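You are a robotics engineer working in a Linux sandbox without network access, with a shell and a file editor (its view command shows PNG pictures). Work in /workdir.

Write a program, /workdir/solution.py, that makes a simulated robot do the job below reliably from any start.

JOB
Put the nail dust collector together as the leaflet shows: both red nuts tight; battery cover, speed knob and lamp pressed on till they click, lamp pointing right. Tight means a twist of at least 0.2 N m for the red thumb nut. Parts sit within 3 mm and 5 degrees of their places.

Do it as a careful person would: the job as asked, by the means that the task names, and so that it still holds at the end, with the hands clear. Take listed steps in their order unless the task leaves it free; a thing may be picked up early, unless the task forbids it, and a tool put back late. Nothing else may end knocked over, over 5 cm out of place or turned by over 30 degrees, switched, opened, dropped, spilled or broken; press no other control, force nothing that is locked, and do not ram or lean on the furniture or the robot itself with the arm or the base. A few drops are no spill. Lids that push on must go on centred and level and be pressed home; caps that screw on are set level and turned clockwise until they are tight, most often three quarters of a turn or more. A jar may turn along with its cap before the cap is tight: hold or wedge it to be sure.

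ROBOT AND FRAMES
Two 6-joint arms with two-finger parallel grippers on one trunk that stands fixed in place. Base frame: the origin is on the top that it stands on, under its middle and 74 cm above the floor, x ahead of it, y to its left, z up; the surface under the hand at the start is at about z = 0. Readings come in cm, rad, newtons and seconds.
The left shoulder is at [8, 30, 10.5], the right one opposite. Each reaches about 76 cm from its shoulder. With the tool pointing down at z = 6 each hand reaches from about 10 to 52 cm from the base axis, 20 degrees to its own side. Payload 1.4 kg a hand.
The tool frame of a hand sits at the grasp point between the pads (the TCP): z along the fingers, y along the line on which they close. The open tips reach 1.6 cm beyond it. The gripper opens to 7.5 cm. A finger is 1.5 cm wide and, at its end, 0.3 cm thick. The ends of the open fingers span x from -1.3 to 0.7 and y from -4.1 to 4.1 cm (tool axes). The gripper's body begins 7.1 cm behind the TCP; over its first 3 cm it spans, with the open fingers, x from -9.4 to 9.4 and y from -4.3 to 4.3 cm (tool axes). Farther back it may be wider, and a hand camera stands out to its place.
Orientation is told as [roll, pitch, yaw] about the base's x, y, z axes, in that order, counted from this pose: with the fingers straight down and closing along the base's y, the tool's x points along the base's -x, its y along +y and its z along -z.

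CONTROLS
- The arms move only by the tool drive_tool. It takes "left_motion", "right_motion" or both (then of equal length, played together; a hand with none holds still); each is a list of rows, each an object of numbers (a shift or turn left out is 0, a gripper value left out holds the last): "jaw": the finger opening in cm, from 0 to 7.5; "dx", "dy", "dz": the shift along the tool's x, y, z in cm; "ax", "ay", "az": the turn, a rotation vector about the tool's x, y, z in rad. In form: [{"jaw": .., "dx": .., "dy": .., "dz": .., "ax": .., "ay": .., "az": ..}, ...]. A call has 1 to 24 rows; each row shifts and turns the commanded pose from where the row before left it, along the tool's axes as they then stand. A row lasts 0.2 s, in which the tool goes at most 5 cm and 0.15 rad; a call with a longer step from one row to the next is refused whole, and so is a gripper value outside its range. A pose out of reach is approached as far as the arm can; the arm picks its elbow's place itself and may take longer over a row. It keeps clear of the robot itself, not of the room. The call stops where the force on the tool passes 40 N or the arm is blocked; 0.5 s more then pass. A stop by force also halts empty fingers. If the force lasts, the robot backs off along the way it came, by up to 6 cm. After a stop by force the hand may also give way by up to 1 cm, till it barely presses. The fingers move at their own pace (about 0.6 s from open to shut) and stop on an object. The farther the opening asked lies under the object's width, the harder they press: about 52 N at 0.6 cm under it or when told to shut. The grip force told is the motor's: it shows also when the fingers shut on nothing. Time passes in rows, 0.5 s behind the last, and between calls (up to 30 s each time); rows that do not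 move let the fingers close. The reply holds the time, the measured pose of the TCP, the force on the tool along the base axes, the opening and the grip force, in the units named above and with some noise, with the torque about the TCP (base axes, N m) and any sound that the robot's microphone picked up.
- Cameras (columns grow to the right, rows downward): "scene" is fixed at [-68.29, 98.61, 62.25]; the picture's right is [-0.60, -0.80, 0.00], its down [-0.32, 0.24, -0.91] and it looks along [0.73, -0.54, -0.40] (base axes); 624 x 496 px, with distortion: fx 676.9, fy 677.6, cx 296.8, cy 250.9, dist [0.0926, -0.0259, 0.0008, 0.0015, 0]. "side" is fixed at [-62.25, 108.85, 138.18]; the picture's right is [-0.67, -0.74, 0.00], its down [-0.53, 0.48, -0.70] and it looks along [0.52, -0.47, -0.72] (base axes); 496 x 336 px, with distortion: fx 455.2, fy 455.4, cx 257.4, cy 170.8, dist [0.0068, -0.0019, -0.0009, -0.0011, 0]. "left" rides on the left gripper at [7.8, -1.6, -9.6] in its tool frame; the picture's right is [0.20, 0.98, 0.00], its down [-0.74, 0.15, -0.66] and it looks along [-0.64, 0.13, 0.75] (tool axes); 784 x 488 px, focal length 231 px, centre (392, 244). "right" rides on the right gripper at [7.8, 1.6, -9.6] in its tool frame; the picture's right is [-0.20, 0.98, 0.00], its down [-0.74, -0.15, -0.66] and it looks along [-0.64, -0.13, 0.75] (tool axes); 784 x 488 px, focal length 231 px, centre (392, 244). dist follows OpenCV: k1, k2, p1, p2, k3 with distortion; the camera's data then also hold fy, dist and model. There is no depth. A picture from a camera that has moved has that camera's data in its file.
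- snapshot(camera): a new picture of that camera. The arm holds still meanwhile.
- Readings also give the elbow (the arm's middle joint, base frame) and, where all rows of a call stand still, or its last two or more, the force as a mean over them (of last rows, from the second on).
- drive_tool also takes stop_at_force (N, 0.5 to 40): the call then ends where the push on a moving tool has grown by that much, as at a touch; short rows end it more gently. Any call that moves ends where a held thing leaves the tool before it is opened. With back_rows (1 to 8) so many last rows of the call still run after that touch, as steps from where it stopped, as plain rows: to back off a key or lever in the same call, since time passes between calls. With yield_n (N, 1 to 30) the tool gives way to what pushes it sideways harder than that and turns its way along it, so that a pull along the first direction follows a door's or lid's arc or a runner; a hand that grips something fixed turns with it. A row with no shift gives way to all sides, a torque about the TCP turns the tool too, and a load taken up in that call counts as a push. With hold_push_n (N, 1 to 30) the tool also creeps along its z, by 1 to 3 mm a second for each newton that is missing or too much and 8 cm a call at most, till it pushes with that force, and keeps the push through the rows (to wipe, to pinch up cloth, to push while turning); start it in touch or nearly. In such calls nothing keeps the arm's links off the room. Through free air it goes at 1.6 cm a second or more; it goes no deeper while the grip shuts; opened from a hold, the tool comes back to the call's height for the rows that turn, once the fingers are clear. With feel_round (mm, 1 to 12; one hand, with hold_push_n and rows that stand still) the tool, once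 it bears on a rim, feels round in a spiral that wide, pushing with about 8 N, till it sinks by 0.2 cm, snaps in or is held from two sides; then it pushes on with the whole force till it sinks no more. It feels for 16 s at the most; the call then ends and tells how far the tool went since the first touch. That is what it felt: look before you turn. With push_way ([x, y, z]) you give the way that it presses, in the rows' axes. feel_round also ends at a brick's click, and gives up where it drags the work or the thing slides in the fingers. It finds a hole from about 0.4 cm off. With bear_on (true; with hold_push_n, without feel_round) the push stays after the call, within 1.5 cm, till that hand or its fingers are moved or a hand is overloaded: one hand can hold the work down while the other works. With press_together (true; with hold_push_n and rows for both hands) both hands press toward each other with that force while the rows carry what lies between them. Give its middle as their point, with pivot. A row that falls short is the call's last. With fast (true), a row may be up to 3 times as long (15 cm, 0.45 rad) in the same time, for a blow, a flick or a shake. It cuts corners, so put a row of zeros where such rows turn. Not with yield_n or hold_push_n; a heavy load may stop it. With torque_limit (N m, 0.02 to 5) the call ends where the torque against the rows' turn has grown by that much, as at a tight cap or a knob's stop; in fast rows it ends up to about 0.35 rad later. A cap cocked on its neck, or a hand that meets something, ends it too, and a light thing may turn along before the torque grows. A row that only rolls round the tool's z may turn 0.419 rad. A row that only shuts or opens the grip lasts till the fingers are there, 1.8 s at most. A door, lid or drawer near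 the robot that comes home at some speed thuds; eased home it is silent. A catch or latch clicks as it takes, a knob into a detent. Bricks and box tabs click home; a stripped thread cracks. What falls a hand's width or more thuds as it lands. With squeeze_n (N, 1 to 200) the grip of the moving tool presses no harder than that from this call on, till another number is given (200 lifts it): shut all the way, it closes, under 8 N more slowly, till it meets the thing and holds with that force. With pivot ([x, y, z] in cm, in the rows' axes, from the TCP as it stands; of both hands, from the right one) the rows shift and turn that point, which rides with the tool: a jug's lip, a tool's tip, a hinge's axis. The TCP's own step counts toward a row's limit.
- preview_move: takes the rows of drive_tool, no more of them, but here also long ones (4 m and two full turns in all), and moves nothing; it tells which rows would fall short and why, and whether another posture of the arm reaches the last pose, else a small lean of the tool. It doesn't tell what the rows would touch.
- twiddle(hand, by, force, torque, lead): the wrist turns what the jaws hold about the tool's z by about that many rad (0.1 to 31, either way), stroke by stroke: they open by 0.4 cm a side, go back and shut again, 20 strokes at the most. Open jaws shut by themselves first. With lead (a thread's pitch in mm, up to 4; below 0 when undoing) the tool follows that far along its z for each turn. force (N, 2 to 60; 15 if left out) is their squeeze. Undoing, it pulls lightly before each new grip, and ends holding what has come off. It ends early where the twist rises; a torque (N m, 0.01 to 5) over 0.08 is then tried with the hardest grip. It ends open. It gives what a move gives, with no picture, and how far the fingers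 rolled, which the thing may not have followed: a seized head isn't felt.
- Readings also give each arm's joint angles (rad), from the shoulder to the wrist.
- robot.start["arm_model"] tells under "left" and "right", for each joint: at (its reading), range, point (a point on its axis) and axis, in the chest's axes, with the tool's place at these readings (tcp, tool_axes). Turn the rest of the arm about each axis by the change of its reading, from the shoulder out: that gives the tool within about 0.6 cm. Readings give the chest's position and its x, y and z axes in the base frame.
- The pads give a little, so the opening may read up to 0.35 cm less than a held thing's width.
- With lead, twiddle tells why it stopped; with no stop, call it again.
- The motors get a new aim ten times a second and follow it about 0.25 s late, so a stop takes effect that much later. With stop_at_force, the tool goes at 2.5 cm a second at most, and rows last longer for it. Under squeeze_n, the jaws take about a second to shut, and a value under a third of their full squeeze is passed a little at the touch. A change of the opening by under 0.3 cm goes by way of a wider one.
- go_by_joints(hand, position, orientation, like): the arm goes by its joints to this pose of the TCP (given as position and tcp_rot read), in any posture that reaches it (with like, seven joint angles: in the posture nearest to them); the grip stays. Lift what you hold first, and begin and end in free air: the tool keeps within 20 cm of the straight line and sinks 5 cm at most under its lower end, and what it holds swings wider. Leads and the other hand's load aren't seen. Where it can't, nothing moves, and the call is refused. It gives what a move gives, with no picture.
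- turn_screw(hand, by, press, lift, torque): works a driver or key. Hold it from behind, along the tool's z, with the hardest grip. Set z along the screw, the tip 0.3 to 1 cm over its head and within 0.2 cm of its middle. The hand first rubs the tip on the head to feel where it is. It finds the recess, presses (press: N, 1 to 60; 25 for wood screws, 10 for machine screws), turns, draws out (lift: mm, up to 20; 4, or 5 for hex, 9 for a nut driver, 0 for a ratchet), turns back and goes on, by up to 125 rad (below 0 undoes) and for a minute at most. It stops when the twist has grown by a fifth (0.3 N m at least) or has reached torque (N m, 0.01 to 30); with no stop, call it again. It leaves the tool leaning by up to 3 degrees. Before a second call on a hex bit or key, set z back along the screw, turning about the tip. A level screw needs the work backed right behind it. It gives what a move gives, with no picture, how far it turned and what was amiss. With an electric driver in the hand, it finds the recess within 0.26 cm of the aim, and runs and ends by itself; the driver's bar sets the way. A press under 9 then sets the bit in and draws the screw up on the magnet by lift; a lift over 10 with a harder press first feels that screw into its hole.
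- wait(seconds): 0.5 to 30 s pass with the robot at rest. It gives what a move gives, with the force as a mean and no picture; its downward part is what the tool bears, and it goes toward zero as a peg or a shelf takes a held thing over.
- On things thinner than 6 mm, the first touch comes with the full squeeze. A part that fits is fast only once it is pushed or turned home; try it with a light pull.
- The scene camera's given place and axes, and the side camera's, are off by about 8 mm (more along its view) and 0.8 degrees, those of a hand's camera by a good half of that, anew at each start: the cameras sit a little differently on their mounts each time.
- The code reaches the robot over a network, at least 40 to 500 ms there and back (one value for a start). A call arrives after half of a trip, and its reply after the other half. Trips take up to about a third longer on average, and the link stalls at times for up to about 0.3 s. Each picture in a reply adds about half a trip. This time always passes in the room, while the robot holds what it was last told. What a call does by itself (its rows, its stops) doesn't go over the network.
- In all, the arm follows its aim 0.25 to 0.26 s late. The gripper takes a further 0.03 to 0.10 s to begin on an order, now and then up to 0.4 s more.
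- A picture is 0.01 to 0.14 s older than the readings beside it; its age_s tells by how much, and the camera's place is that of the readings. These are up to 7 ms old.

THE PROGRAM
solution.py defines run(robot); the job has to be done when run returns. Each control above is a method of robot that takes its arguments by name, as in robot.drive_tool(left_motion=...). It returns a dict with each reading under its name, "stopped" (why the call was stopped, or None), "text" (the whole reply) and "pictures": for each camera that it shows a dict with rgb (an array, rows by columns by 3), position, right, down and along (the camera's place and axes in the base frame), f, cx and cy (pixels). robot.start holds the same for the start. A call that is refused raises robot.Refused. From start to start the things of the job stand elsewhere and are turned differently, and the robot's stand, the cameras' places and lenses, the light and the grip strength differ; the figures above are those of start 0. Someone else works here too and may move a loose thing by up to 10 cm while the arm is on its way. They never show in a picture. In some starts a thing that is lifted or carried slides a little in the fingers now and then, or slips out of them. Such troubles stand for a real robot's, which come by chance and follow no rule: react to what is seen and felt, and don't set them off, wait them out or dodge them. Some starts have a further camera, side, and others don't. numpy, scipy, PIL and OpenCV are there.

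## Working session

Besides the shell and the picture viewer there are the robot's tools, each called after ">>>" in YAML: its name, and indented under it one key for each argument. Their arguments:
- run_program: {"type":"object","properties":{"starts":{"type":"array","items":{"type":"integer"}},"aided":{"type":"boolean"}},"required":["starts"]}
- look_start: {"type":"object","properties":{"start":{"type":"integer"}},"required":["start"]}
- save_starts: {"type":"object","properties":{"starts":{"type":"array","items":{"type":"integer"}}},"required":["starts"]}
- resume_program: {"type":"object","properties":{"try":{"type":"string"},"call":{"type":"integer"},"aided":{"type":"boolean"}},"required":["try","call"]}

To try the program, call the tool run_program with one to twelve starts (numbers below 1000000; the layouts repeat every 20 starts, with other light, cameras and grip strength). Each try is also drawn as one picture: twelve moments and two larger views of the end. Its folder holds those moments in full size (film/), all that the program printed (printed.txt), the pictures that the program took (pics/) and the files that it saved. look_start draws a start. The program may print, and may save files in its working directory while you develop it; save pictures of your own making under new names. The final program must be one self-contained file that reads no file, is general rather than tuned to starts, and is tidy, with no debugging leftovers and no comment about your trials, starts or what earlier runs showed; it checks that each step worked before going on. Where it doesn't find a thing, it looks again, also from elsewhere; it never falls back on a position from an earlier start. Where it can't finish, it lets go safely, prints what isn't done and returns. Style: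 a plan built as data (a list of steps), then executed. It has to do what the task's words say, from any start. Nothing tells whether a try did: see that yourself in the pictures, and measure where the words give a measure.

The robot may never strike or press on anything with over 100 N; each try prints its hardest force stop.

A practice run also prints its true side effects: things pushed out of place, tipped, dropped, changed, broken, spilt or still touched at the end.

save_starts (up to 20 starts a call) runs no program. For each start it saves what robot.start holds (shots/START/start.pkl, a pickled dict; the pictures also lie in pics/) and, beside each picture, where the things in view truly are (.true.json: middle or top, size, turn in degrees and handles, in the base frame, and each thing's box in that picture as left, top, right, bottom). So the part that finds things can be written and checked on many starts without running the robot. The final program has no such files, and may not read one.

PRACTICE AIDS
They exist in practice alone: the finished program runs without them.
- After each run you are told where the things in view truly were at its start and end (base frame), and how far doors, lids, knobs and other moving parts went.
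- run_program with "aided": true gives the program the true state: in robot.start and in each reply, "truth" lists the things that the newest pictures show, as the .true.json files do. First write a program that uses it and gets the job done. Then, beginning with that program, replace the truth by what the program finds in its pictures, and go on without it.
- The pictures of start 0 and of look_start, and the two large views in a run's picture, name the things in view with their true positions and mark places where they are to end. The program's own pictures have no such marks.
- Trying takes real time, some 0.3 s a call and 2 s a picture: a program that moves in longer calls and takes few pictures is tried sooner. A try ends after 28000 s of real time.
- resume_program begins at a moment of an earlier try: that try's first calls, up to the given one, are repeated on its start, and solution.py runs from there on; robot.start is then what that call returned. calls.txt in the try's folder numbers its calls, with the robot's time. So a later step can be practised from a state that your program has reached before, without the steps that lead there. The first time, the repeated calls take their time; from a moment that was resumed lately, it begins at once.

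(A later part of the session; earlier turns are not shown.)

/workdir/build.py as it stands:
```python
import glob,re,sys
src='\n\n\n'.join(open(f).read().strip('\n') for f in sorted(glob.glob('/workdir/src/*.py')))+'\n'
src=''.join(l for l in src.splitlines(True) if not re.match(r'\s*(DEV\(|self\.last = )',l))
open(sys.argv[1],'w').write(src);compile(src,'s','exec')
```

```bash
cd /workdir && python build.py solution.py && python lint.py solution.py; awk 'length>130' solution.py | wc -l; wc solution.py; md5sum solution.py sol34.py sol41.py; grep -n "DEV\|truth" solution.py | head; diff sol41.py solution.py
```

```text
unused global run
0
 1944 11484 95732 solution.py
191301ad285cbc43828c73735b9e9d7b  solution.py
5d25a45a300d36e3e7955d20d1fa3650  sol34.py
848bd8ca9f7f5f225eab98fc4687588d  sol41.py
412:ERROR_DEVIATIONS = ERROR_UNITS * np.ravel(
819:        doubts = [np.diag(ERROR_DEVIATIONS ** 2)] * len(arms) + [np.eye(6)] * len(things)
104a105
> FOLDING = np.array([0, -0.49, 1, -0.51, 0, 0])
1099c1100
< def grips_on(shape, tilts, width, height, degrees=(0,), back=0):
---
> def grips_on(shape, tilts, width, height, degrees=(0,), back=0, corner=0.63):
1102a1104
>     Leaning tips keep that height as far as `corner` from their middle.
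1110c1112,1113
<         pose = turn(Z, way) @ shift(-back, 0, height + 0.63 * abs(np.sin(tilt))) @ turn(Y, -tilt) @ DOWN @ shift(0.15, 0, -TIP)
---
>         tips = turn(Z, way) @ shift(-back, 0, height + corner * abs(np.sin(tilt)))
>         pose = tips @ turn(Y, -tilt) @ DOWN @ shift(0.15, 0, -TIP)
1156c1159
<         Part("lamp", lamp_shape(), whole, (*LAMP_PIN, DECK + 0.05), 1.0, 0.6, (2.22, 2.15, range(0, 360, 15))),
---
>         Part("lamp", lamp_shape(), whole, (*LAMP_PIN, DECK + 0.05), 1.0, 0.6, (2.22, 2.1, range(0, 360, 15), 0, 0.3)),
1463,1464c1466,1469
<         """Corrects for the joints' friction till the fingertips lie where this pose puts them, ever less strictly."""
<         wanted = arm.joints_for(tool)
---
>         """Corrects for the joints' friction till the fingertips lie where this pose puts them, ever less strictly.
> 
>         The fold of a nearly straight arm is left alone, since it hardly moves the tool and upsets the height.
>         """
1466c1471
<             if norm((arm.pose - tool)[:3] @ [0, 0, TIP, 1] * [1, 1, 0.7]) < max(tolerance, 0.06 * tries):
---
>             if norm((arm.pose - tool)[:3] @ [0, 0, TIP, 1] * [1, 1, 0.7]) < max(tolerance, 0.05 * tries):
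1467a1473,1474
>             wanted = arm.joints_for(tool)
>             wanted -= FOLDING * (wanted - arm.joints)[2] * np.clip((1.1 - wanted[2]) / 0.3, 0, 1)
```

```bash
cd /workdir && cp solution.py sol46.py && cp -r src src_bak46 && ls
```

```text
_all.py
_st.py
all7.sh
build.py
cl.py
cmdlog.pkl
crop.py
dev.py
dev_rec.py
e1.py
e10.py
e11.py
e12.py
e13.py
e14.py
e15.py
e16.py
e2.py
e3.py
e4.py
e5.py
e6.py
e7.py
e8.py
e9.py
ed.py
errs.pkl
f1.py
f2.py
final.py
fitd.py
ins.sh
jr.py
jr2.py
jr3.py
jr4.py
lint.py
lk.py
m2.py
mont.py
off.py
old
p.sh
pics
runs
seated.pkl
seated30.pkl
shots
sol34.py
sol41.py
sol46.py
solution.py
src
src_bak29
src_bak30
src_bak31
src_bak33
src_bak34
src_bak41
src_bak46
st.py
start0
t1.py
t10.py
t11.py
t12.py
t13.py
t14.py
t15.py
t16.py
t17.py
t18.py
t19.py
t2.py
t20.py
t21.py
t22.py
t23.py
t24.py
t25.py
t26.py
t27.py
t28.py
t29.py
t3.py
t30.py
t31.py
t32.py
t33.py
t34.py
t35.py
t36.py
t37.py
t38.py
t39.py
t4.py
t40.py
t41.py
t42.py
t43.py
t44.py
t45.py
t46.py
t47.py
t48.py
t49.py
t5.py
t50.py
t51.py
t52.py
t53.py
t54.py
t55.py
t56.py
t57.py
t58.py
t59.py
t6.py
t60.py
t61.py
t62.py
t63.py
t64.py
t65.py
t66.py
t7.py
t8.py
t9.py
tr.sh
v
x1.py
x10.py
x11.py
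x12.py
x13.py
x14.py
x15.py
x16.py
x17.py
x2.py
x3.py
x4.py
x5.py
x6.py
x7.py
x8.py
x9.py
x_survey.py
xl.py
```

>>> run_program:
  starts: [150,151,152,153,154,155,156,157,158,159,160,161]

```text
start 150: the program ran to its end; ended at 1471 s after 715 calls; force stops 0; side effects: none; picture: runs/046_start150/film.png
truly, at the start (base frame, cm): dust collector housing middle [26.4, -17.9, 4.8], turned -76.0 degrees; fan unit middle [22.1, -44.1, 2.0], turned 178.0 degrees; pleated filter middle [31.1, 12.6, 1.3], turned -168.0 degrees; metal grille middle [57.5, 13.1, 0.9], turned 165.0 degrees; battery pack middle [21.6, -67.6, 1.2], turned 177.0 degrees; dust brush middle [52.3, -65.6, 3.4], turned -10.0 degrees; wrist rest middle [57.0, -55.0, 1.7], turned -17.0 degrees; red thumb nut middle [31.4, -55.0, 0.8], turned 51.0 degrees; red thumb nut middle [47.9, -25.7, 0.8], turned -137.0 degrees; battery cover middle [39.5, -59.5, 0.9], turned -62.0 degrees; speed knob middle [7.4, -47.6, 0.9], turned -156.0 degrees; clip-on lamp middle [24.4, -58.2, 4.9], turned 88.0 degrees; sealed red polish bottle middle [-17.4, -72.3, 3.6], turned -180.0 degrees; sealed teal polish bottle middle [-17.4, -79.3, 3.6], turned -169.0 degrees
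truly, at the end (base frame, cm): dust collector housing middle [26.4, -17.9, 4.8], turned -76.0 degrees; fan unit middle [23.9, -18.5, 3.1], turned -76.0 degrees; pleated filter middle [31.1, 12.6, 1.3], turned -168.0 degrees; metal grille middle [57.5, 13.1, 0.9], turned 165.0 degrees; battery pack middle [21.6, -67.6, 1.2], turned 177.0 degrees; dust brush middle [52.3, -65.6, 3.4], turned -10.0 degrees; wrist rest middle [57.0, -55.0, 1.7], turned -17.0 degrees; red thumb nut middle [22.5, -12.6, 4.1], turned -101.0 degrees; red thumb nut middle [17.6, -10.7, 1.6], turned 63.0 degrees; battery cover middle [39.5, -59.5, 0.9], turned -62.0 degrees; speed knob middle [7.4, -47.6, 0.9], turned -156.0 degrees; clip-on lamp middle [24.4, -58.2, 4.9], turned 88.0 degrees; folded purple t-shirt middle [26.6, 72.3, 0.9], turned -91.0 degrees
place first nut: the first nut is not where it should be
place first nut: the first nut is nowhere to be seen
place second nut: the second nut is not where it should be
place second nut: the second nut is nowhere to be seen
place second nut: the second nut is nowhere to be seen
place second nut: the second nut is nowhere to be seen
place second nut: the second nut is nowhere to be seen
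place second nut: the second nut is nowhere to be seen
place second nut: the second nut is nowhere to be seen
place second nut: the second nut is nowhere to be seen
place second nut: the second nut is nowhere to be seen
place second nut: the second nut is nowhere to be seen
place second nut: the second nut is nowhere to be seen
place second nut: the second nut is nowhere to be seen
Not done: place second nut; tighten second nut; place filter; place grille; place battery; press on battery cover; press on speed knob; place wrist rest; press on lamp; place brush; inspect grille, battery cover, speed knob, wrist rest, lamp, brush; withdraw

start 151: the program ran to its end; ended at 1067 s after 636 calls; force stops 0; side effects: none; picture: runs/046_start151/film.png
truly, at the start (base frame, cm): dust collector housing middle [36.3, -7.2, 4.8], turned -95.0 degrees; fan unit middle [22.0, -34.5, 2.0], turned 13.0 degrees; pleated filter middle [26.5, 31.8, 1.3], turned -100.0 degrees; metal grille middle [56.6, 24.6, 0.9], turned -180.0 degrees; battery pack middle [59.0, -50.4, 1.2], turned -135.0 degrees; dust brush middle [35.8, -31.6, 3.4], turned -78.0 degrees; wrist rest middle [48.7, -39.2, 1.7], turned -91.0 degrees; red thumb nut middle [16.2, -15.7, 0.8], turned -14.0 degrees; red thumb nut middle [27.5, -60.6, 0.8], turned 177.0 degrees; battery cover middle [28.2, -49.5, 0.9], turned -67.0 degrees; speed knob middle [41.8, -38.1, 0.9], turned -79.0 degrees; clip-on lamp middle [39.6, -53.7, 4.9], turned 78.0 degrees; sealed red polish bottle middle [-17.4, -62.3, 3.6], turned -180.0 degrees; sealed teal polish bottle middle [-17.4, -69.3, 3.6], turned -169.0 degrees; dust collector leaflet middle [63.0, -8.2, 13.3], turned -91.0 degrees
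truly, at the end (base frame, cm): dust collector housing middle [36.2, -7.0, 4.8], turned -95.0 degrees; fan unit middle [33.7, -6.8, 2.9], turned 85.0 degrees; pleated filter middle [33.8, -6.8, 6.5], turned 84.0 degrees; metal grille middle [33.7, -6.9, 8.8], turned 84.0 degrees; battery pack middle [34.9, 7.0, 8.7], turned -95.0 degrees; dust brush middle [39.8, -21.2, 10.9], turned -39.0 degrees; wrist rest middle [43.4, -7.7, 10.2], turned 85.0 degrees; red thumb nut middle [34.3, -0.8, 4.1], turned 177.0 degrees; red thumb nut middle [33.2, -12.8, 4.1], turned -141.0 degrees; battery cover middle [35.0, 6.9, 9.4], turned -95.0 degrees; speed knob middle [29.4, -20.3, 9.5], turned -53.0 degrees; clip-on lamp middle [42.9, 4.5, 13.5], turned -96.0 degrees; folded purple t-shirt middle [26.6, 82.3, 0.9], turned -91.0 degrees; sealed red polish bottle middle [-17.4, -62.3, 3.6], turned -180.0 degrees
The dust collector is put together.

start 152: the program ran to its end; ended at 1444 s after 672 calls; force stops 0; side effects: none; picture: runs/046_start152/film.png
truly, at the start (base frame, cm): dust collector housing middle [25.7, -5.4, 4.8], turned -161.0 degrees; fan unit middle [20.4, -34.6, 2.0], turned 92.0 degrees; pleated filter middle [26.8, 24.5, 1.3], turned 50.0 degrees; metal grille middle [53.4, 28.9, 0.9], turned -170.0 degrees; battery pack middle [39.7, -63.5, 1.2], turned 22.0 degrees; dust brush middle [11.6, -46.2, 3.4], turned -118.0 degrees; wrist rest middle [45.7, -44.5, 1.7], turned -3.0 degrees; red thumb nut middle [52.6, -54.4, 0.8], turned -69.0 degrees; red thumb nut middle [35.2, -31.5, 0.8], turned 10.0 degrees; battery cover middle [20.7, -49.8, 0.9], turned 0.0 degrees; speed knob middle [29.3, -39.8, 0.9], turned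 -110.0 degrees; clip-on lamp middle [27.5, -59.3, 4.9], turned -70.0 degrees; dust collector leaflet middle [61.1, -11.1, 13.3], turned -88.0 degrees
truly, at the end (base frame, cm): dust collector housing middle [25.6, -5.5, 4.8], turned -161.0 degrees; fan unit middle [24.8, -3.1, 2.9], turned -161.0 degrees; pleated filter middle [24.8, -3.1, 6.5], turned -161.0 degrees; metal grille middle [24.7, -3.1, 8.8], turned -161.0 degrees; battery pack middle [37.8, 1.3, 8.7], turned -162.0 degrees; dust brush middle [14.1, -14.7, 10.9], turned 22.0 degrees; wrist rest middle [27.9, -12.3, 10.2], turned 19.0 degrees; red thumb nut middle [19.1, -5.1, 4.1], turned 172.0 degrees; red thumb nut middle [30.5, -1.2, 4.1], turned 91.0 degrees; battery cover middle [37.9, 1.4, 9.4], turned -161.0 degrees; speed knob middle [10.8, -4.7, 9.5], turned -17.0 degrees; clip-on lamp middle [38.9, -6.8, 13.5], turned -161.0 degrees; folded purple t-shirt middle [26.6, 82.3, 0.9], turned -91.0 degrees; sealed red polish bottle middle [-17.4, -62.3, 3.6], turned -180.0 degrees
place fan: the fan is not where it should be
tighten second nut: the second nut is not where it should be
The dust collector is put together.

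start 153: the program ran to its end; ended at 1108 s after 482 calls; force stops 0; side effects: none; picture: runs/046_start153/film.png
truly, at the start (base frame, cm): dust collector housing middle [31.0, -20.6, 4.8], turned -90.0 degrees; fan unit middle [13.0, -49.0, 2.0], turned 95.0 degrees; pleated filter middle [20.7, 11.5, 1.3], turned 4.0 degrees; metal grille middle [43.9, 13.1, 0.9], turned -86.0 degrees; battery pack middle [8.4, -63.6, 1.2], turned 29.0 degrees; dust brush middle [47.7, -15.4, 3.4], turned 55.0 degrees; wrist rest middle [55.6, -49.1, 1.7], turned 17.0 degrees; red thumb nut middle [28.8, -61.9, 0.8], turned -180.0 degrees; red thumb nut middle [16.4, -31.8, 0.8], turned -141.0 degrees; battery cover middle [36.2, -47.6, 0.9], turned -154.0 degrees; speed knob middle [21.8, -44.1, 0.9], turned -17.0 degrees; clip-on lamp middle [53.6, -60.2, 4.9], turned 74.0 degrees; sealed red polish bottle middle [-17.4, -72.3, 3.6], turned -180.0 degrees; sealed teal polish bottle middle [-17.4, -79.3, 3.6], turned -169.0 degrees; sealed white polish bottle middle [-17.4, -86.3, 2.9], turned -158.0 degrees; sealed pink polish bottle middle [-23.6, -72.3, 3.6], turned 158.0 degrees
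truly, at the end (base frame, cm): dust collector housing middle [31.0, -20.6, 4.8], turned -90.0 degrees; fan unit middle [28.5, -20.6, 2.9], turned -90.0 degrees; pleated filter middle [20.7, 11.5, 1.3], turned 4.0 degrees; metal grille middle [43.9, 13.1, 0.9], turned -86.0 degrees; battery pack middle [8.4, -63.6, 1.2], turned 29.0 degrees; dust brush middle [47.7, -15.4, 3.4], turned 55.0 degrees; wrist rest middle [55.6, -49.1, 1.7], turned 17.0 degrees; red thumb nut middle [24.9, -15.1, 1.9], turned 66.0 degrees; red thumb nut middle [16.4, -31.8, 0.8], turned -141.0 degrees; battery cover middle [36.2, -47.6, 0.9], turned -154.0 degrees; speed knob middle [21.8, -44.1, 0.9], turned -17.0 degrees; clip-on lamp middle [53.6, -60.2, 4.9], turned 74.0 degrees; folded purple t-shirt middle [26.6, 72.3, 0.9], turned -91.0 degrees
place first nut: the first nut is not where it should be
place first nut: the first nut is nowhere to be seen
place first nut: the first nut is nowhere to be seen
place first nut: the first nut is nowhere to be seen
place first nut: the first nut is nowhere to be seen
place first nut: the first nut is nowhere to be seen
place first nut: the first nut is nowhere to be seen
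place first nut: the first nut is nowhere to be seen
place first nut: the first nut is nowhere to be seen
place first nut: the first nut is nowhere to be seen
place first nut: the first nut is nowhere to be seen
place first nut: the first nut is nowhere to be seen
Not done: place first nut; tighten first nut; place second nut; tighten second nut; place filter; place grille; place battery; press on battery cover; press on speed knob; place wrist rest; press on lamp; place brush; inspect grille, battery cover, speed knob, wrist rest, lamp, brush; withdraw

start 154: the program ran to its end; ended at 1066 s after 630 calls; force stops 0; side effects: none; picture: runs/046_start154/film.png
truly, at the start (base frame, cm): dust collector housing middle [23.9, 12.5, 4.8], turned 89.0 degrees; fan unit middle [16.4, -11.9, 2.0], turned 175.0 degrees; pleated filter middle [22.9, 44.1, 1.3], turned -29.0 degrees; metal grille middle [49.2, 57.4, 0.9], turned 180.0 degrees; battery pack middle [18.2, -23.5, 1.2], turned -149.0 degrees; dust brush middle [39.2, 16.0, 3.4], turned -153.0 degrees; wrist rest middle [55.1, -14.4, 1.7], turned -99.0 degrees; red thumb nut middle [40.6, 24.6, 0.8], turned -178.0 degrees; red thumb nut middle [46.2, 28.1, 0.8], turned 59.0 degrees; battery cover middle [34.8, -14.7, 0.9], turned -108.0 degrees; speed knob middle [46.7, -6.2, 0.9], turned 163.0 degrees; clip-on lamp middle [46.2, -19.9, 4.9], turned -105.0 degrees; dust collector leaflet middle [62.1, 20.0, 13.3], turned -90.0 degrees
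truly, at the end (base frame, cm): dust collector housing middle [23.9, 12.6, 4.8], turned 90.0 degrees; fan unit middle [26.4, 12.6, 2.9], turned -90.0 degrees; pleated filter middle [26.4, 12.6, 6.5], turned -90.0 degrees; metal grille middle [26.3, 12.4, 8.8], turned 90.0 degrees; battery pack middle [26.3, -1.2, 8.7], turned -91.0 degrees; dust brush middle [19.1, 26.3, 10.9], turned -154.0 degrees; wrist rest middle [16.7, 12.6, 10.2], turned -90.0 degrees; battery cover middle [26.3, -1.3, 9.4], turned -91.0 degrees; speed knob middle [29.5, 26.3, 9.5], turned -45.0 degrees; clip-on lamp middle [18.2, 0.5, 13.5], turned 90.0 degrees; sealed white polish bottle middle [-17.4, -46.3, 2.9], turned -158.0 degrees; sealed teal polish bottle middle [-17.4, -39.3, 3.6], turned -169.0 degrees; sealed red polish bottle middle [-17.4, -32.3, 3.6], turned -180.0 degrees
press on lamp: the lamp is not where it should be
The dust collector is put together.

start 155: the program ran to its end; ended at 1214 s after 763 calls; force stops 0; side effects: none; picture: runs/046_start155/film.png
truly, at the start (base frame, cm): dust collector housing middle [26.1, 5.3, 4.8], turned 163.0 degrees; fan unit middle [18.7, -43.9, 2.0], turned -132.0 degrees; pleated filter middle [24.3, 37.6, 1.3], turned 174.0 degrees; metal grille middle [48.3, 30.8, 0.9], turned -174.0 degrees; battery pack middle [16.5, -23.4, 1.2], turned -142.0 degrees; dust brush middle [40.0, -16.6, 3.4], turned -159.0 degrees; wrist rest middle [56.5, -33.7, 1.7], turned -172.0 degrees; red thumb nut middle [35.2, -22.5, 0.8], turned 73.0 degrees; red thumb nut middle [46.7, -20.7, 0.8], turned 103.0 degrees; battery cover middle [38.7, -35.0, 0.9], turned -100.0 degrees; speed knob middle [32.0, -28.5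, 0.9], turned -119.0 degrees; clip-on lamp middle [58.3, -49.4, 4.9], turned -61.0 degrees; dust collector leaflet middle [62.4, -2.2, 13.3], turned -87.0 degrees
truly, at the end (base frame, cm): dust collector housing middle [26.2, 5.3, 4.8], turned 163.0 degrees; fan unit middle [26.9, 7.7, 2.9], turned 163.0 degrees; pleated filter middle [26.9, 7.7, 6.5], turned 163.0 degrees; metal grille middle [26.8, 7.8, 8.8], turned 163.0 degrees; battery pack middle [40.1, 3.7, 8.7], turned -17.0 degrees; dust brush middle [11.6, 4.6, 10.9], turned -71.0 degrees; wrist rest middle [24.0, -1.5, 10.2], turned 163.0 degrees; red thumb nut middle [21.2, 9.5, 4.1], turned 43.0 degrees; red thumb nut middle [32.7, 6.0, 4.1], turned 101.0 degrees; battery cover middle [40.1, 3.7, 9.4], turned -17.0 degrees; speed knob middle [14.6, 14.6, 9.5], turned -31.0 degrees; clip-on lamp middle [36.2, -3.6, 13.5], turned 163.0 degrees
The dust collector is put together.

start 156: the program ran to its end; ended at 1395 s after 756 calls; force stops 0; side effects: none; picture: runs/046_start156/film.png
truly, at the start (base frame, cm): dust collector housing middle [32.5, 21.5, 4.8], turned -90.0 degrees; fan unit middle [30.4, -4.9, 2.0], turned -88.0 degrees; pleated filter middle [19.0, 51.2, 1.3], turned 36.0 degrees; metal grille middle [45.2, 54.8, 0.9], turned -93.0 degrees; battery pack middle [19.5, -24.3, 1.2], turned -81.0 degrees; dust brush middle [16.0, -11.1, 3.4], turned 101.0 degrees; wrist rest middle [57.2, -17.8, 1.7], turned -61.0 degrees; red thumb nut middle [25.1, -18.0, 0.8], turned -164.0 degrees; red thumb nut middle [47.0, 10.7, 0.8], turned -150.0 degrees; battery cover middle [43.6, -18.4, 0.9], turned -54.0 degrees; speed knob middle [41.4, -4.6,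 0.9], turned 86.0 degrees; clip-on lamp middle [28.8, -30.5, 4.9], turned -27.0 degrees; dust collector leaflet middle [62.1, 20.0, 13.3], turned -90.0 degrees
truly, at the end (base frame, cm): dust collector housing middle [32.3, 21.6, 4.8], turned -90.0 degrees; fan unit middle [29.8, 21.5, 2.9], turned -90.0 degrees; pleated filter middle [29.8, 21.6, 6.5], turned -90.0 degrees; metal grille middle [29.9, 21.6, 8.8], turned 90.0 degrees; battery pack middle [29.8, 35.4, 8.7], turned -90.0 degrees; dust brush middle [37.2, 7.7, 10.9], turned 116.0 degrees; wrist rest middle [39.5, 21.6, 10.2], turned -90.0 degrees; red thumb nut middle [29.9, 27.6, 4.1], turned 117.0 degrees; red thumb nut middle [29.8, 15.6, 4.1], turned 179.0 degrees; battery cover middle [29.9, 35.4, 9.4], turned 90.0 degrees; speed knob middle [26.8, 7.8, 9.5], turned 177.0 degrees; clip-on lamp middle [38.0, 33.7, 13.5], turned -90.0 degrees
place fan: the fan is not where it should be
The dust collector is put together.

start 157: the program ran to its end; ended at 1186 s after 666 calls; force stops 0; side effects: none; picture: runs/046_start157/film.png
truly, at the start (base frame, cm): dust collector housing middle [35.4, 20.4, 4.8], turned 80.0 degrees; fan unit middle [13.1, -7.0, 2.0], turned 90.0 degrees; pleated filter middle [9.0, 53.2, 1.3], turned -54.0 degrees; metal grille middle [43.8, 56.7, 0.9], turned -81.0 degrees; battery pack middle [28.3, -28.0, 1.2], turned 151.0 degrees; dust brush middle [59.7, -4.4, 3.4], turned 57.0 degrees; wrist rest middle [49.3, -11.5, 1.7], turned -90.0 degrees; red thumb nut middle [11.3, -19.4, 0.8], turned 66.0 degrees; red thumb nut middle [19.7, 22.6, 0.8], turned -176.0 degrees; battery cover middle [39.3, -19.5, 0.9], turned -15.0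 degrees; speed knob middle [33.7, -5.9, 0.9], turned 171.0 degrees; clip-on lamp middle [53.9, -28.3, 4.9], turned -82.0 degrees; dust collector leaflet middle [61.5, 21.8, 13.3], turned -90.0 degrees
truly, at the end (base frame, cm): dust collector housing middle [35.4, 20.4, 4.8], turned 80.0 degrees; fan unit middle [37.9, 19.9, 2.9], turned 80.0 degrees; pleated filter middle [37.8, 19.9, 6.5], turned -100.0 degrees; metal grille middle [37.8, 19.8, 8.8], turned -100.0 degrees; battery pack middle [35.5, 6.3, 8.7], turned -100.0 degrees; dust brush middle [32.7, 34.8, 10.9], turned -163.0 degrees; wrist rest middle [28.3, 21.6, 10.2], turned -100.0 degrees; red thumb nut middle [36.8, 14.0, 4.1], turned 23.0 degrees; red thumb nut middle [38.9, 25.8, 4.1], turned -83.0 degrees; battery cover middle [35.5, 6.3, 9.4], turned 80.0 degrees; speed knob middle [43.2, 33.0, 9.5], turned -139.0 degrees; clip-on lamp middle [27.8, 9.3, 13.5], turned 79.0 degrees
place first nut: the first nut is not where it should be
The dust collector is put together.

start 158: the program ran to its end; ended at 1117 s after 646 calls; force stops 0; side effects: none; picture: runs/046_start158/film.png
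truly, at the start (base frame, cm): dust collector housing middle [27.5, 0.3, 4.8], turned 160.0 degrees; fan unit middle [19.6, -27.4, 2.0], turned -104.0 degrees; pleated filter middle [24.8, 26.8, 1.3], turned -163.0 degrees; metal grille middle [51.2, 34.0, 0.9], turned -8.0 degrees; battery pack middle [17.0, -42.9, 1.2], turned 100.0 degrees; dust brush middle [33.6, -26.0, 3.4], turned -28.0 degrees; wrist rest middle [59.0, -36.7, 1.7], turned -121.0 degrees; red thumb nut middle [34.9, -48.0, 0.8], turned -50.0 degrees; red thumb nut middle [45.7, -23.2, 0.8], turned -1.0 degrees; battery cover middle [43.0, -39.7, 0.9], turned 100.0 degrees; speed knob middle [30.2, -35.9, 0.9], turned 21.0 degrees; clip-on lamp middle [44.0, -53.7, 4.9], turned -99.0 degrees; dust collector leaflet middle [61.5, -0.3, 13.3], turned -93.0 degrees; sealed red polish bottle middle [-17.4, -52.3, 3.6], turned -180.0 degrees; sealed teal polish bottle middle [-17.4, -59.3, 3.6], turned -169.0 degrees; sealed white polish bottle middle [-17.4, -66.3, 2.9], turned -158.0 degrees
truly, at the end (base frame, cm): dust collector housing middle [27.5, 0.3, 4.8], turned 160.0 degrees; fan unit middle [28.4, 2.6, 2.9], turned -20.0 degrees; pleated filter middle [28.3, 2.8, 6.5], turned 160.0 degrees; metal grille middle [28.2, 2.7, 8.8], turned -20.0 degrees; battery pack middle [41.2, -2.0, 8.7], turned 160.0 degrees; dust brush middle [12.9, 0.3, 10.9], turned 87.0 degrees; wrist rest middle [25.1, -6.4, 10.2], turned 160.0 degrees; red thumb nut middle [34.0, 0.6, 4.1], turned 130.0 degrees; red thumb nut middle [22.7, 4.7, 4.1], turned -35.0 degrees; battery cover middle [41.3, -2.0, 9.4], turned 160.0 degrees; speed knob middle [16.4, 10.2, 9.5], turned -134.0 degrees; clip-on lamp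 middle [37.0, -9.0, 13.5], turned 160.0 degrees; sealed red polish bottle middle [-17.4, -52.3, 3.6], turned -180.0 degrees; sealed teal polish bottle middle [-17.4, -59.3, 3.6], turned -169.0 degrees
The dust collector is put together.

start 159: the program ran to its end; ended at 1043 s after 669 calls; force stops 0; side effects: none; picture: runs/046_start159/film.png
truly, at the start (base frame, cm): dust collector housing middle [27.3, -14.8, 4.8], turned 179.0 degrees; fan unit middle [19.7, -48.4, 2.0], turned 102.0 degrees; pleated filter middle [21.6, 12.3, 1.3], turned 122.0 degrees; metal grille middle [49.9, 17.9, 0.9], turned -179.0 degrees; battery pack middle [21.9, -66.0, 1.2], turned -5.0 degrees; dust brush middle [31.3, -48.4, 3.4], turned -52.0 degrees; wrist rest middle [39.9, -72.8, 1.7], turned 13.0 degrees; red thumb nut middle [59.6, -54.3, 0.8], turned -133.0 degrees; red thumb nut middle [37.9, -35.2, 0.8], turned 161.0 degrees; battery cover middle [34.3, -58.2, 0.9], turned -88.0 degrees; speed knob middle [46.7, -45.4, 0.9], turned 105.0 degrees; clip-on lamp middle [50.5, -53.9, 4.9], turned 129.0 degrees; sealed red polish bottle middle [-17.4, -72.3, 3.6], turned -180.0 degrees; sealed teal polish bottle middle [-17.4, -79.3, 3.6], turned -169.0 degrees
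truly, at the end (base frame, cm): dust collector housing middle [27.3, -14.8, 4.8], turned 179.0 degrees; fan unit middle [27.4, -12.3, 2.9], turned 179.0 degrees; pleated filter middle [27.4, -12.3, 6.5], turned -1.0 degrees; metal grille middle [27.4, -12.3, 8.8], turned 179.0 degrees; battery pack middle [41.1, -12.4, 8.7], turned 179.0 degrees; dust brush middle [13.3, -19.6, 10.9], turned 37.0 degrees; wrist rest middle [27.2, -22.0, 10.2], turned -1.0 degrees; red thumb nut middle [21.3, -12.2, 4.1], turned -165.0 degrees; red thumb nut middle [33.3, -12.4, 4.1], turned -137.0 degrees; battery cover middle [41.1, -12.5, 9.4], turned -1.0 degrees; speed knob middle [13.6, -9.1, 9.5], turned 103.0 degrees; clip-on lamp middle [39.3, -20.6, 13.5], turned 179.0 degrees; folded purple t-shirt middle [26.6, 72.3, 0.9], turned -91.0 degrees
The dust collector is put together.

start 160: the program ran to its end; ended at 1147 s after 690 calls; force stops 0; side effects: none; picture: runs/046_start160/film.png
truly, at the start (base frame, cm): dust collector housing middle [29.5, 27.4, 4.8], turned 85.0 degrees; fan unit middle [16.3, 0.2, 2.0], turned 140.0 degrees; pleated filter middle [19.4, 57.0, 1.3], turned -152.0 degrees; metal grille middle [49.1, 60.6, 0.9], turned 158.0 degrees; battery pack middle [39.6, -6.0, 1.2], turned -130.0 degrees; dust brush middle [7.6, -14.9, 3.4], turned -162.0 degrees; wrist rest middle [58.2, -13.6, 1.7], turned -165.0 degrees; red thumb nut middle [38.5, -33.2, 0.8], turned 54.0 degrees; red thumb nut middle [28.1, -22.3, 0.8], turned 95.0 degrees; battery cover middle [38.4, -16.9, 0.9], turned -79.0 degrees; speed knob middle [30.1, 5.4, 0.9], turned 180.0 degrees; clip-on lamp middle [24.9, -14.6, 4.9], turned -42.0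 degrees; dust collector leaflet middle [57.6, 19.5, 13.3], turned -82.0 degrees
truly, at the end (base frame, cm): dust collector housing middle [29.5, 27.3, 4.8], turned 84.0 degrees; fan unit middle [32.0, 27.0, 2.9], turned -96.0 degrees; pleated filter middle [32.0, 26.9, 6.5], turned -96.0 degrees; metal grille middle [32.1, 26.9, 8.8], turned 84.0 degrees; dust brush middle [26.0, 41.5, 10.9], turned -18.0 degrees; wrist rest middle [22.4, 27.9, 10.2], turned -95.0 degrees; red thumb nut middle [32.6, 33.0, 4.1], turned 170.0 degrees; red thumb nut middle [31.4, 21.0, 4.1], turned -150.0 degrees; battery cover middle [30.6, 13.3, 9.4], turned 85.0 degrees; speed knob middle [36.3, 40.5, 9.5], turned -111.0 degrees; clip-on lamp middle [22.8, 15.7, 13.5], turned 83.0 degrees
The dust collector is put together.

start 161: the program ran to its end; ended at 1270 s after 766 calls; force stops 0; side effects: none; picture: runs/046_start161/film.png
truly, at the start (base frame, cm): dust collector housing middle [37.7, 23.0, 4.8], turned -86.0 degrees; fan unit middle [21.2, -11.6, 2.0], turned -168.0 degrees; pleated filter middle [20.7, 50.1, 1.3], turned -177.0 degrees; metal grille middle [51.4, 56.1, 0.9], turned -38.0 degrees; battery pack middle [22.2, -25.7, 1.2], turned -78.0 degrees; dust brush middle [51.5, -33.1, 3.4], turned -72.0 degrees; wrist rest middle [49.3, -11.5, 1.7], turned -90.0 degrees; red thumb nut middle [14.1, 14.0, 0.8], turned -74.0 degrees; red thumb nut middle [65.1, -7.3, 0.8], turned -32.0 degrees; battery cover middle [37.4, -12.3, 0.9], turned 75.0 degrees; speed knob middle [36.6, -1.4, 0.9], turned -129.0 degrees; clip-on lamp middle [43.7, -26.9, 4.9], turned -12.0 degrees; dust collector leaflet middle [63.1, 18.8, 13.3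], turned -90.0 degrees
truly, at the end (base frame, cm): dust collector housing middle [37.7, 23.1, 4.8], turned -86.0 degrees; fan unit middle [35.2, 23.0, 2.9], turned -86.0 degrees; pleated filter middle [35.2, 22.9, 6.5], turned 94.0 degrees; metal grille middle [35.2, 23.0, 8.8], turned -86.0 degrees; battery pack middle [34.1, 36.8, 8.7], turned 94.0 degrees; dust brush middle [43.6, 9.8, 10.9], turned -22.0 degrees; wrist rest middle [44.8, 23.7, 10.2], turned 94.0 degrees; red thumb nut middle [34.7, 28.9, 4.1], turned -59.0 degrees; battery cover middle [34.1, 36.7, 9.4], turned 94.0 degrees; speed knob middle [33.2, 9.0, 9.5], turned -141.0 degrees; clip-on lamp middle [42.3, 35.7, 13.5], turned -86.0 degrees; sealed white polish bottle middle [-17.4, -46.3, 2.9], turned -158.0 degrees; sealed teal polish bottle middle [-17.4, -39.3, 3.6], turned -169.0 degrees
place battery: the left arm was held up (stopped in row 10 (left hand): the held thing left the tool; the commanded pose is now the measured one)
press on battery cover: the battery cover is not where it should be
The dust collector is put together.
```

```bash
cd /workdir && ls runs/046_start153 runs/046_start153/film; ls runs/046_start153/pics | wc -l; cut -c1-260 runs/046_start153/calls.txt | sed -n 60,150p; cat m2.py
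```

```text
runs/046_start153:
calls.txt
film
film.png
pics
printed.txt
solution.py

runs/046_start153/film:
00_0s.png
01_41s.png
02_94s.png
03_144s.png
04_201s.png
05_254s.png
06_357s.png
07_444s.png
08_639s.png
09_889s.png
10_991s.png
11_1108s.png
412
60 112.0 s drive_tool
61 112.8 s drive_tool
62 114.3 s drive_tool
63 114.4 s snapshot
64 117.3 s drive_tool
65 119.5 s drive_tool
66 121.8 s drive_tool
67 124.0 s drive_tool
68 124.2 s snapshot
69 127.0 s drive_tool
70 128.5 s drive_tool
71 129.9 s drive_tool
72 131.4 s drive_tool
73 132.2 s drive_tool
74 133.2 s drive_tool
75 134.7 s drive_tool
76 134.8 s snapshot
77 143.8 s drive_tool
78 145.2 s drive_tool
79 145.3 s snapshot
80 148.0 s drive_tool
81 148.1 s snapshot
82 150.2 s drive_tool
83 150.3 s snapshot
84 151.7 s drive_tool
85 152.6 s drive_tool
86 153.4 s drive_tool
87 154.4 s drive_tool
88 155.9 s drive_tool
89 156.0 s snapshot
90 161.6 s drive_tool
91 161.7 s snapshot
92 164.6 s drive_tool
93 164.7 s snapshot
94 166.2 s drive_tool
95 167.0 s drive_tool
96 168.5 s drive_tool
97 169.3 s drive_tool
98 170.2 s drive_tool
99 171.0 s drive_tool
100 171.8 s drive_tool
101 172.7 s drive_tool
102 172.8 s snapshot
103 175.7 s drive_tool
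104 177.9 s drive_tool
105 180.1 s drive_tool
106 182.4 s drive_tool
107 182.5 s snapshot
108 185.5 s drive_tool
109 187.7 s drive_tool
110 190.0 s drive_tool
111 190.8 s drive_tool
112 192.2 s drive_tool
113 193.7 s drive_tool
114 193.8 s snapshot
115 201.3 s drive_tool
116 206.4 s drive_tool
117 206.6 s snapshot
118 212.1 s drive_tool
119 215.2 s drive_tool
120 215.4 s snapshot
121 221.6 s drive_tool
122 223.6 s drive_tool
123 223.8 s snapshot
124 226.1 s drive_tool
125 226.3 s snapshot
126 239.5 s drive_tool
127 241.1 s drive_tool
128 246.3 s drive_tool
129 246.4 s snapshot
130 250.5 s drive_tool
131 250.6 s snapshot
132 253.6 s drive_tool
133 253.7 s snapshot
134 256.9 s drive_tool
135 257.0 s snapshot
136 260.1 s drive_tool
137 260.2 s snapshot
138 262.1 s drive_tool
139 263.6 s drive_tool
140 263.7 s snapshot
141 265.8 s drive_tool
142 266.0 s snapshot
143 269.9 s drive_tool
144 270.1 s snapshot
145 274.5 s drive_tool
146 274.6 s snapshot
147 278.6 s drive_tool
148 278.7 s snapshot
149 284.7 s drive_tool
150 287.1 s drive_tool
import sys,glob,cv2,numpy as np
run,start,a,b=sys.argv[1],sys.argv[2],int(sys.argv[3]),int(sys.argv[4])
cols=int(sys.argv[5]) if len(sys.argv)>5 else 5
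fs=[f for f in sorted(glob.glob(f'runs/{run}_start{start}/pics/*_[lr]*.png'),key=lambda f:int(f.split('/')[-1].split('_')[0]))]
print(len(fs),fs[-1])
fs=fs[a:b or None]
W=1960//cols;H=W*488//784
ims=[]
for f in fs:
    im=cv2.resize(cv2.imread(f),(W,H),interpolation=cv2.INTER_AREA);cv2.putText(im,f.split('/')[-1][:-4],(3,14),0,.5,(0,255,255),1);ims.append(im)
while len(ims)%cols: ims.append(ims[0]*0)
cv2.imwrite('v/a.png',np.vstack([np.hstack(ims[i:i+cols]) for i in range(0,len(ims),cols)]))
```

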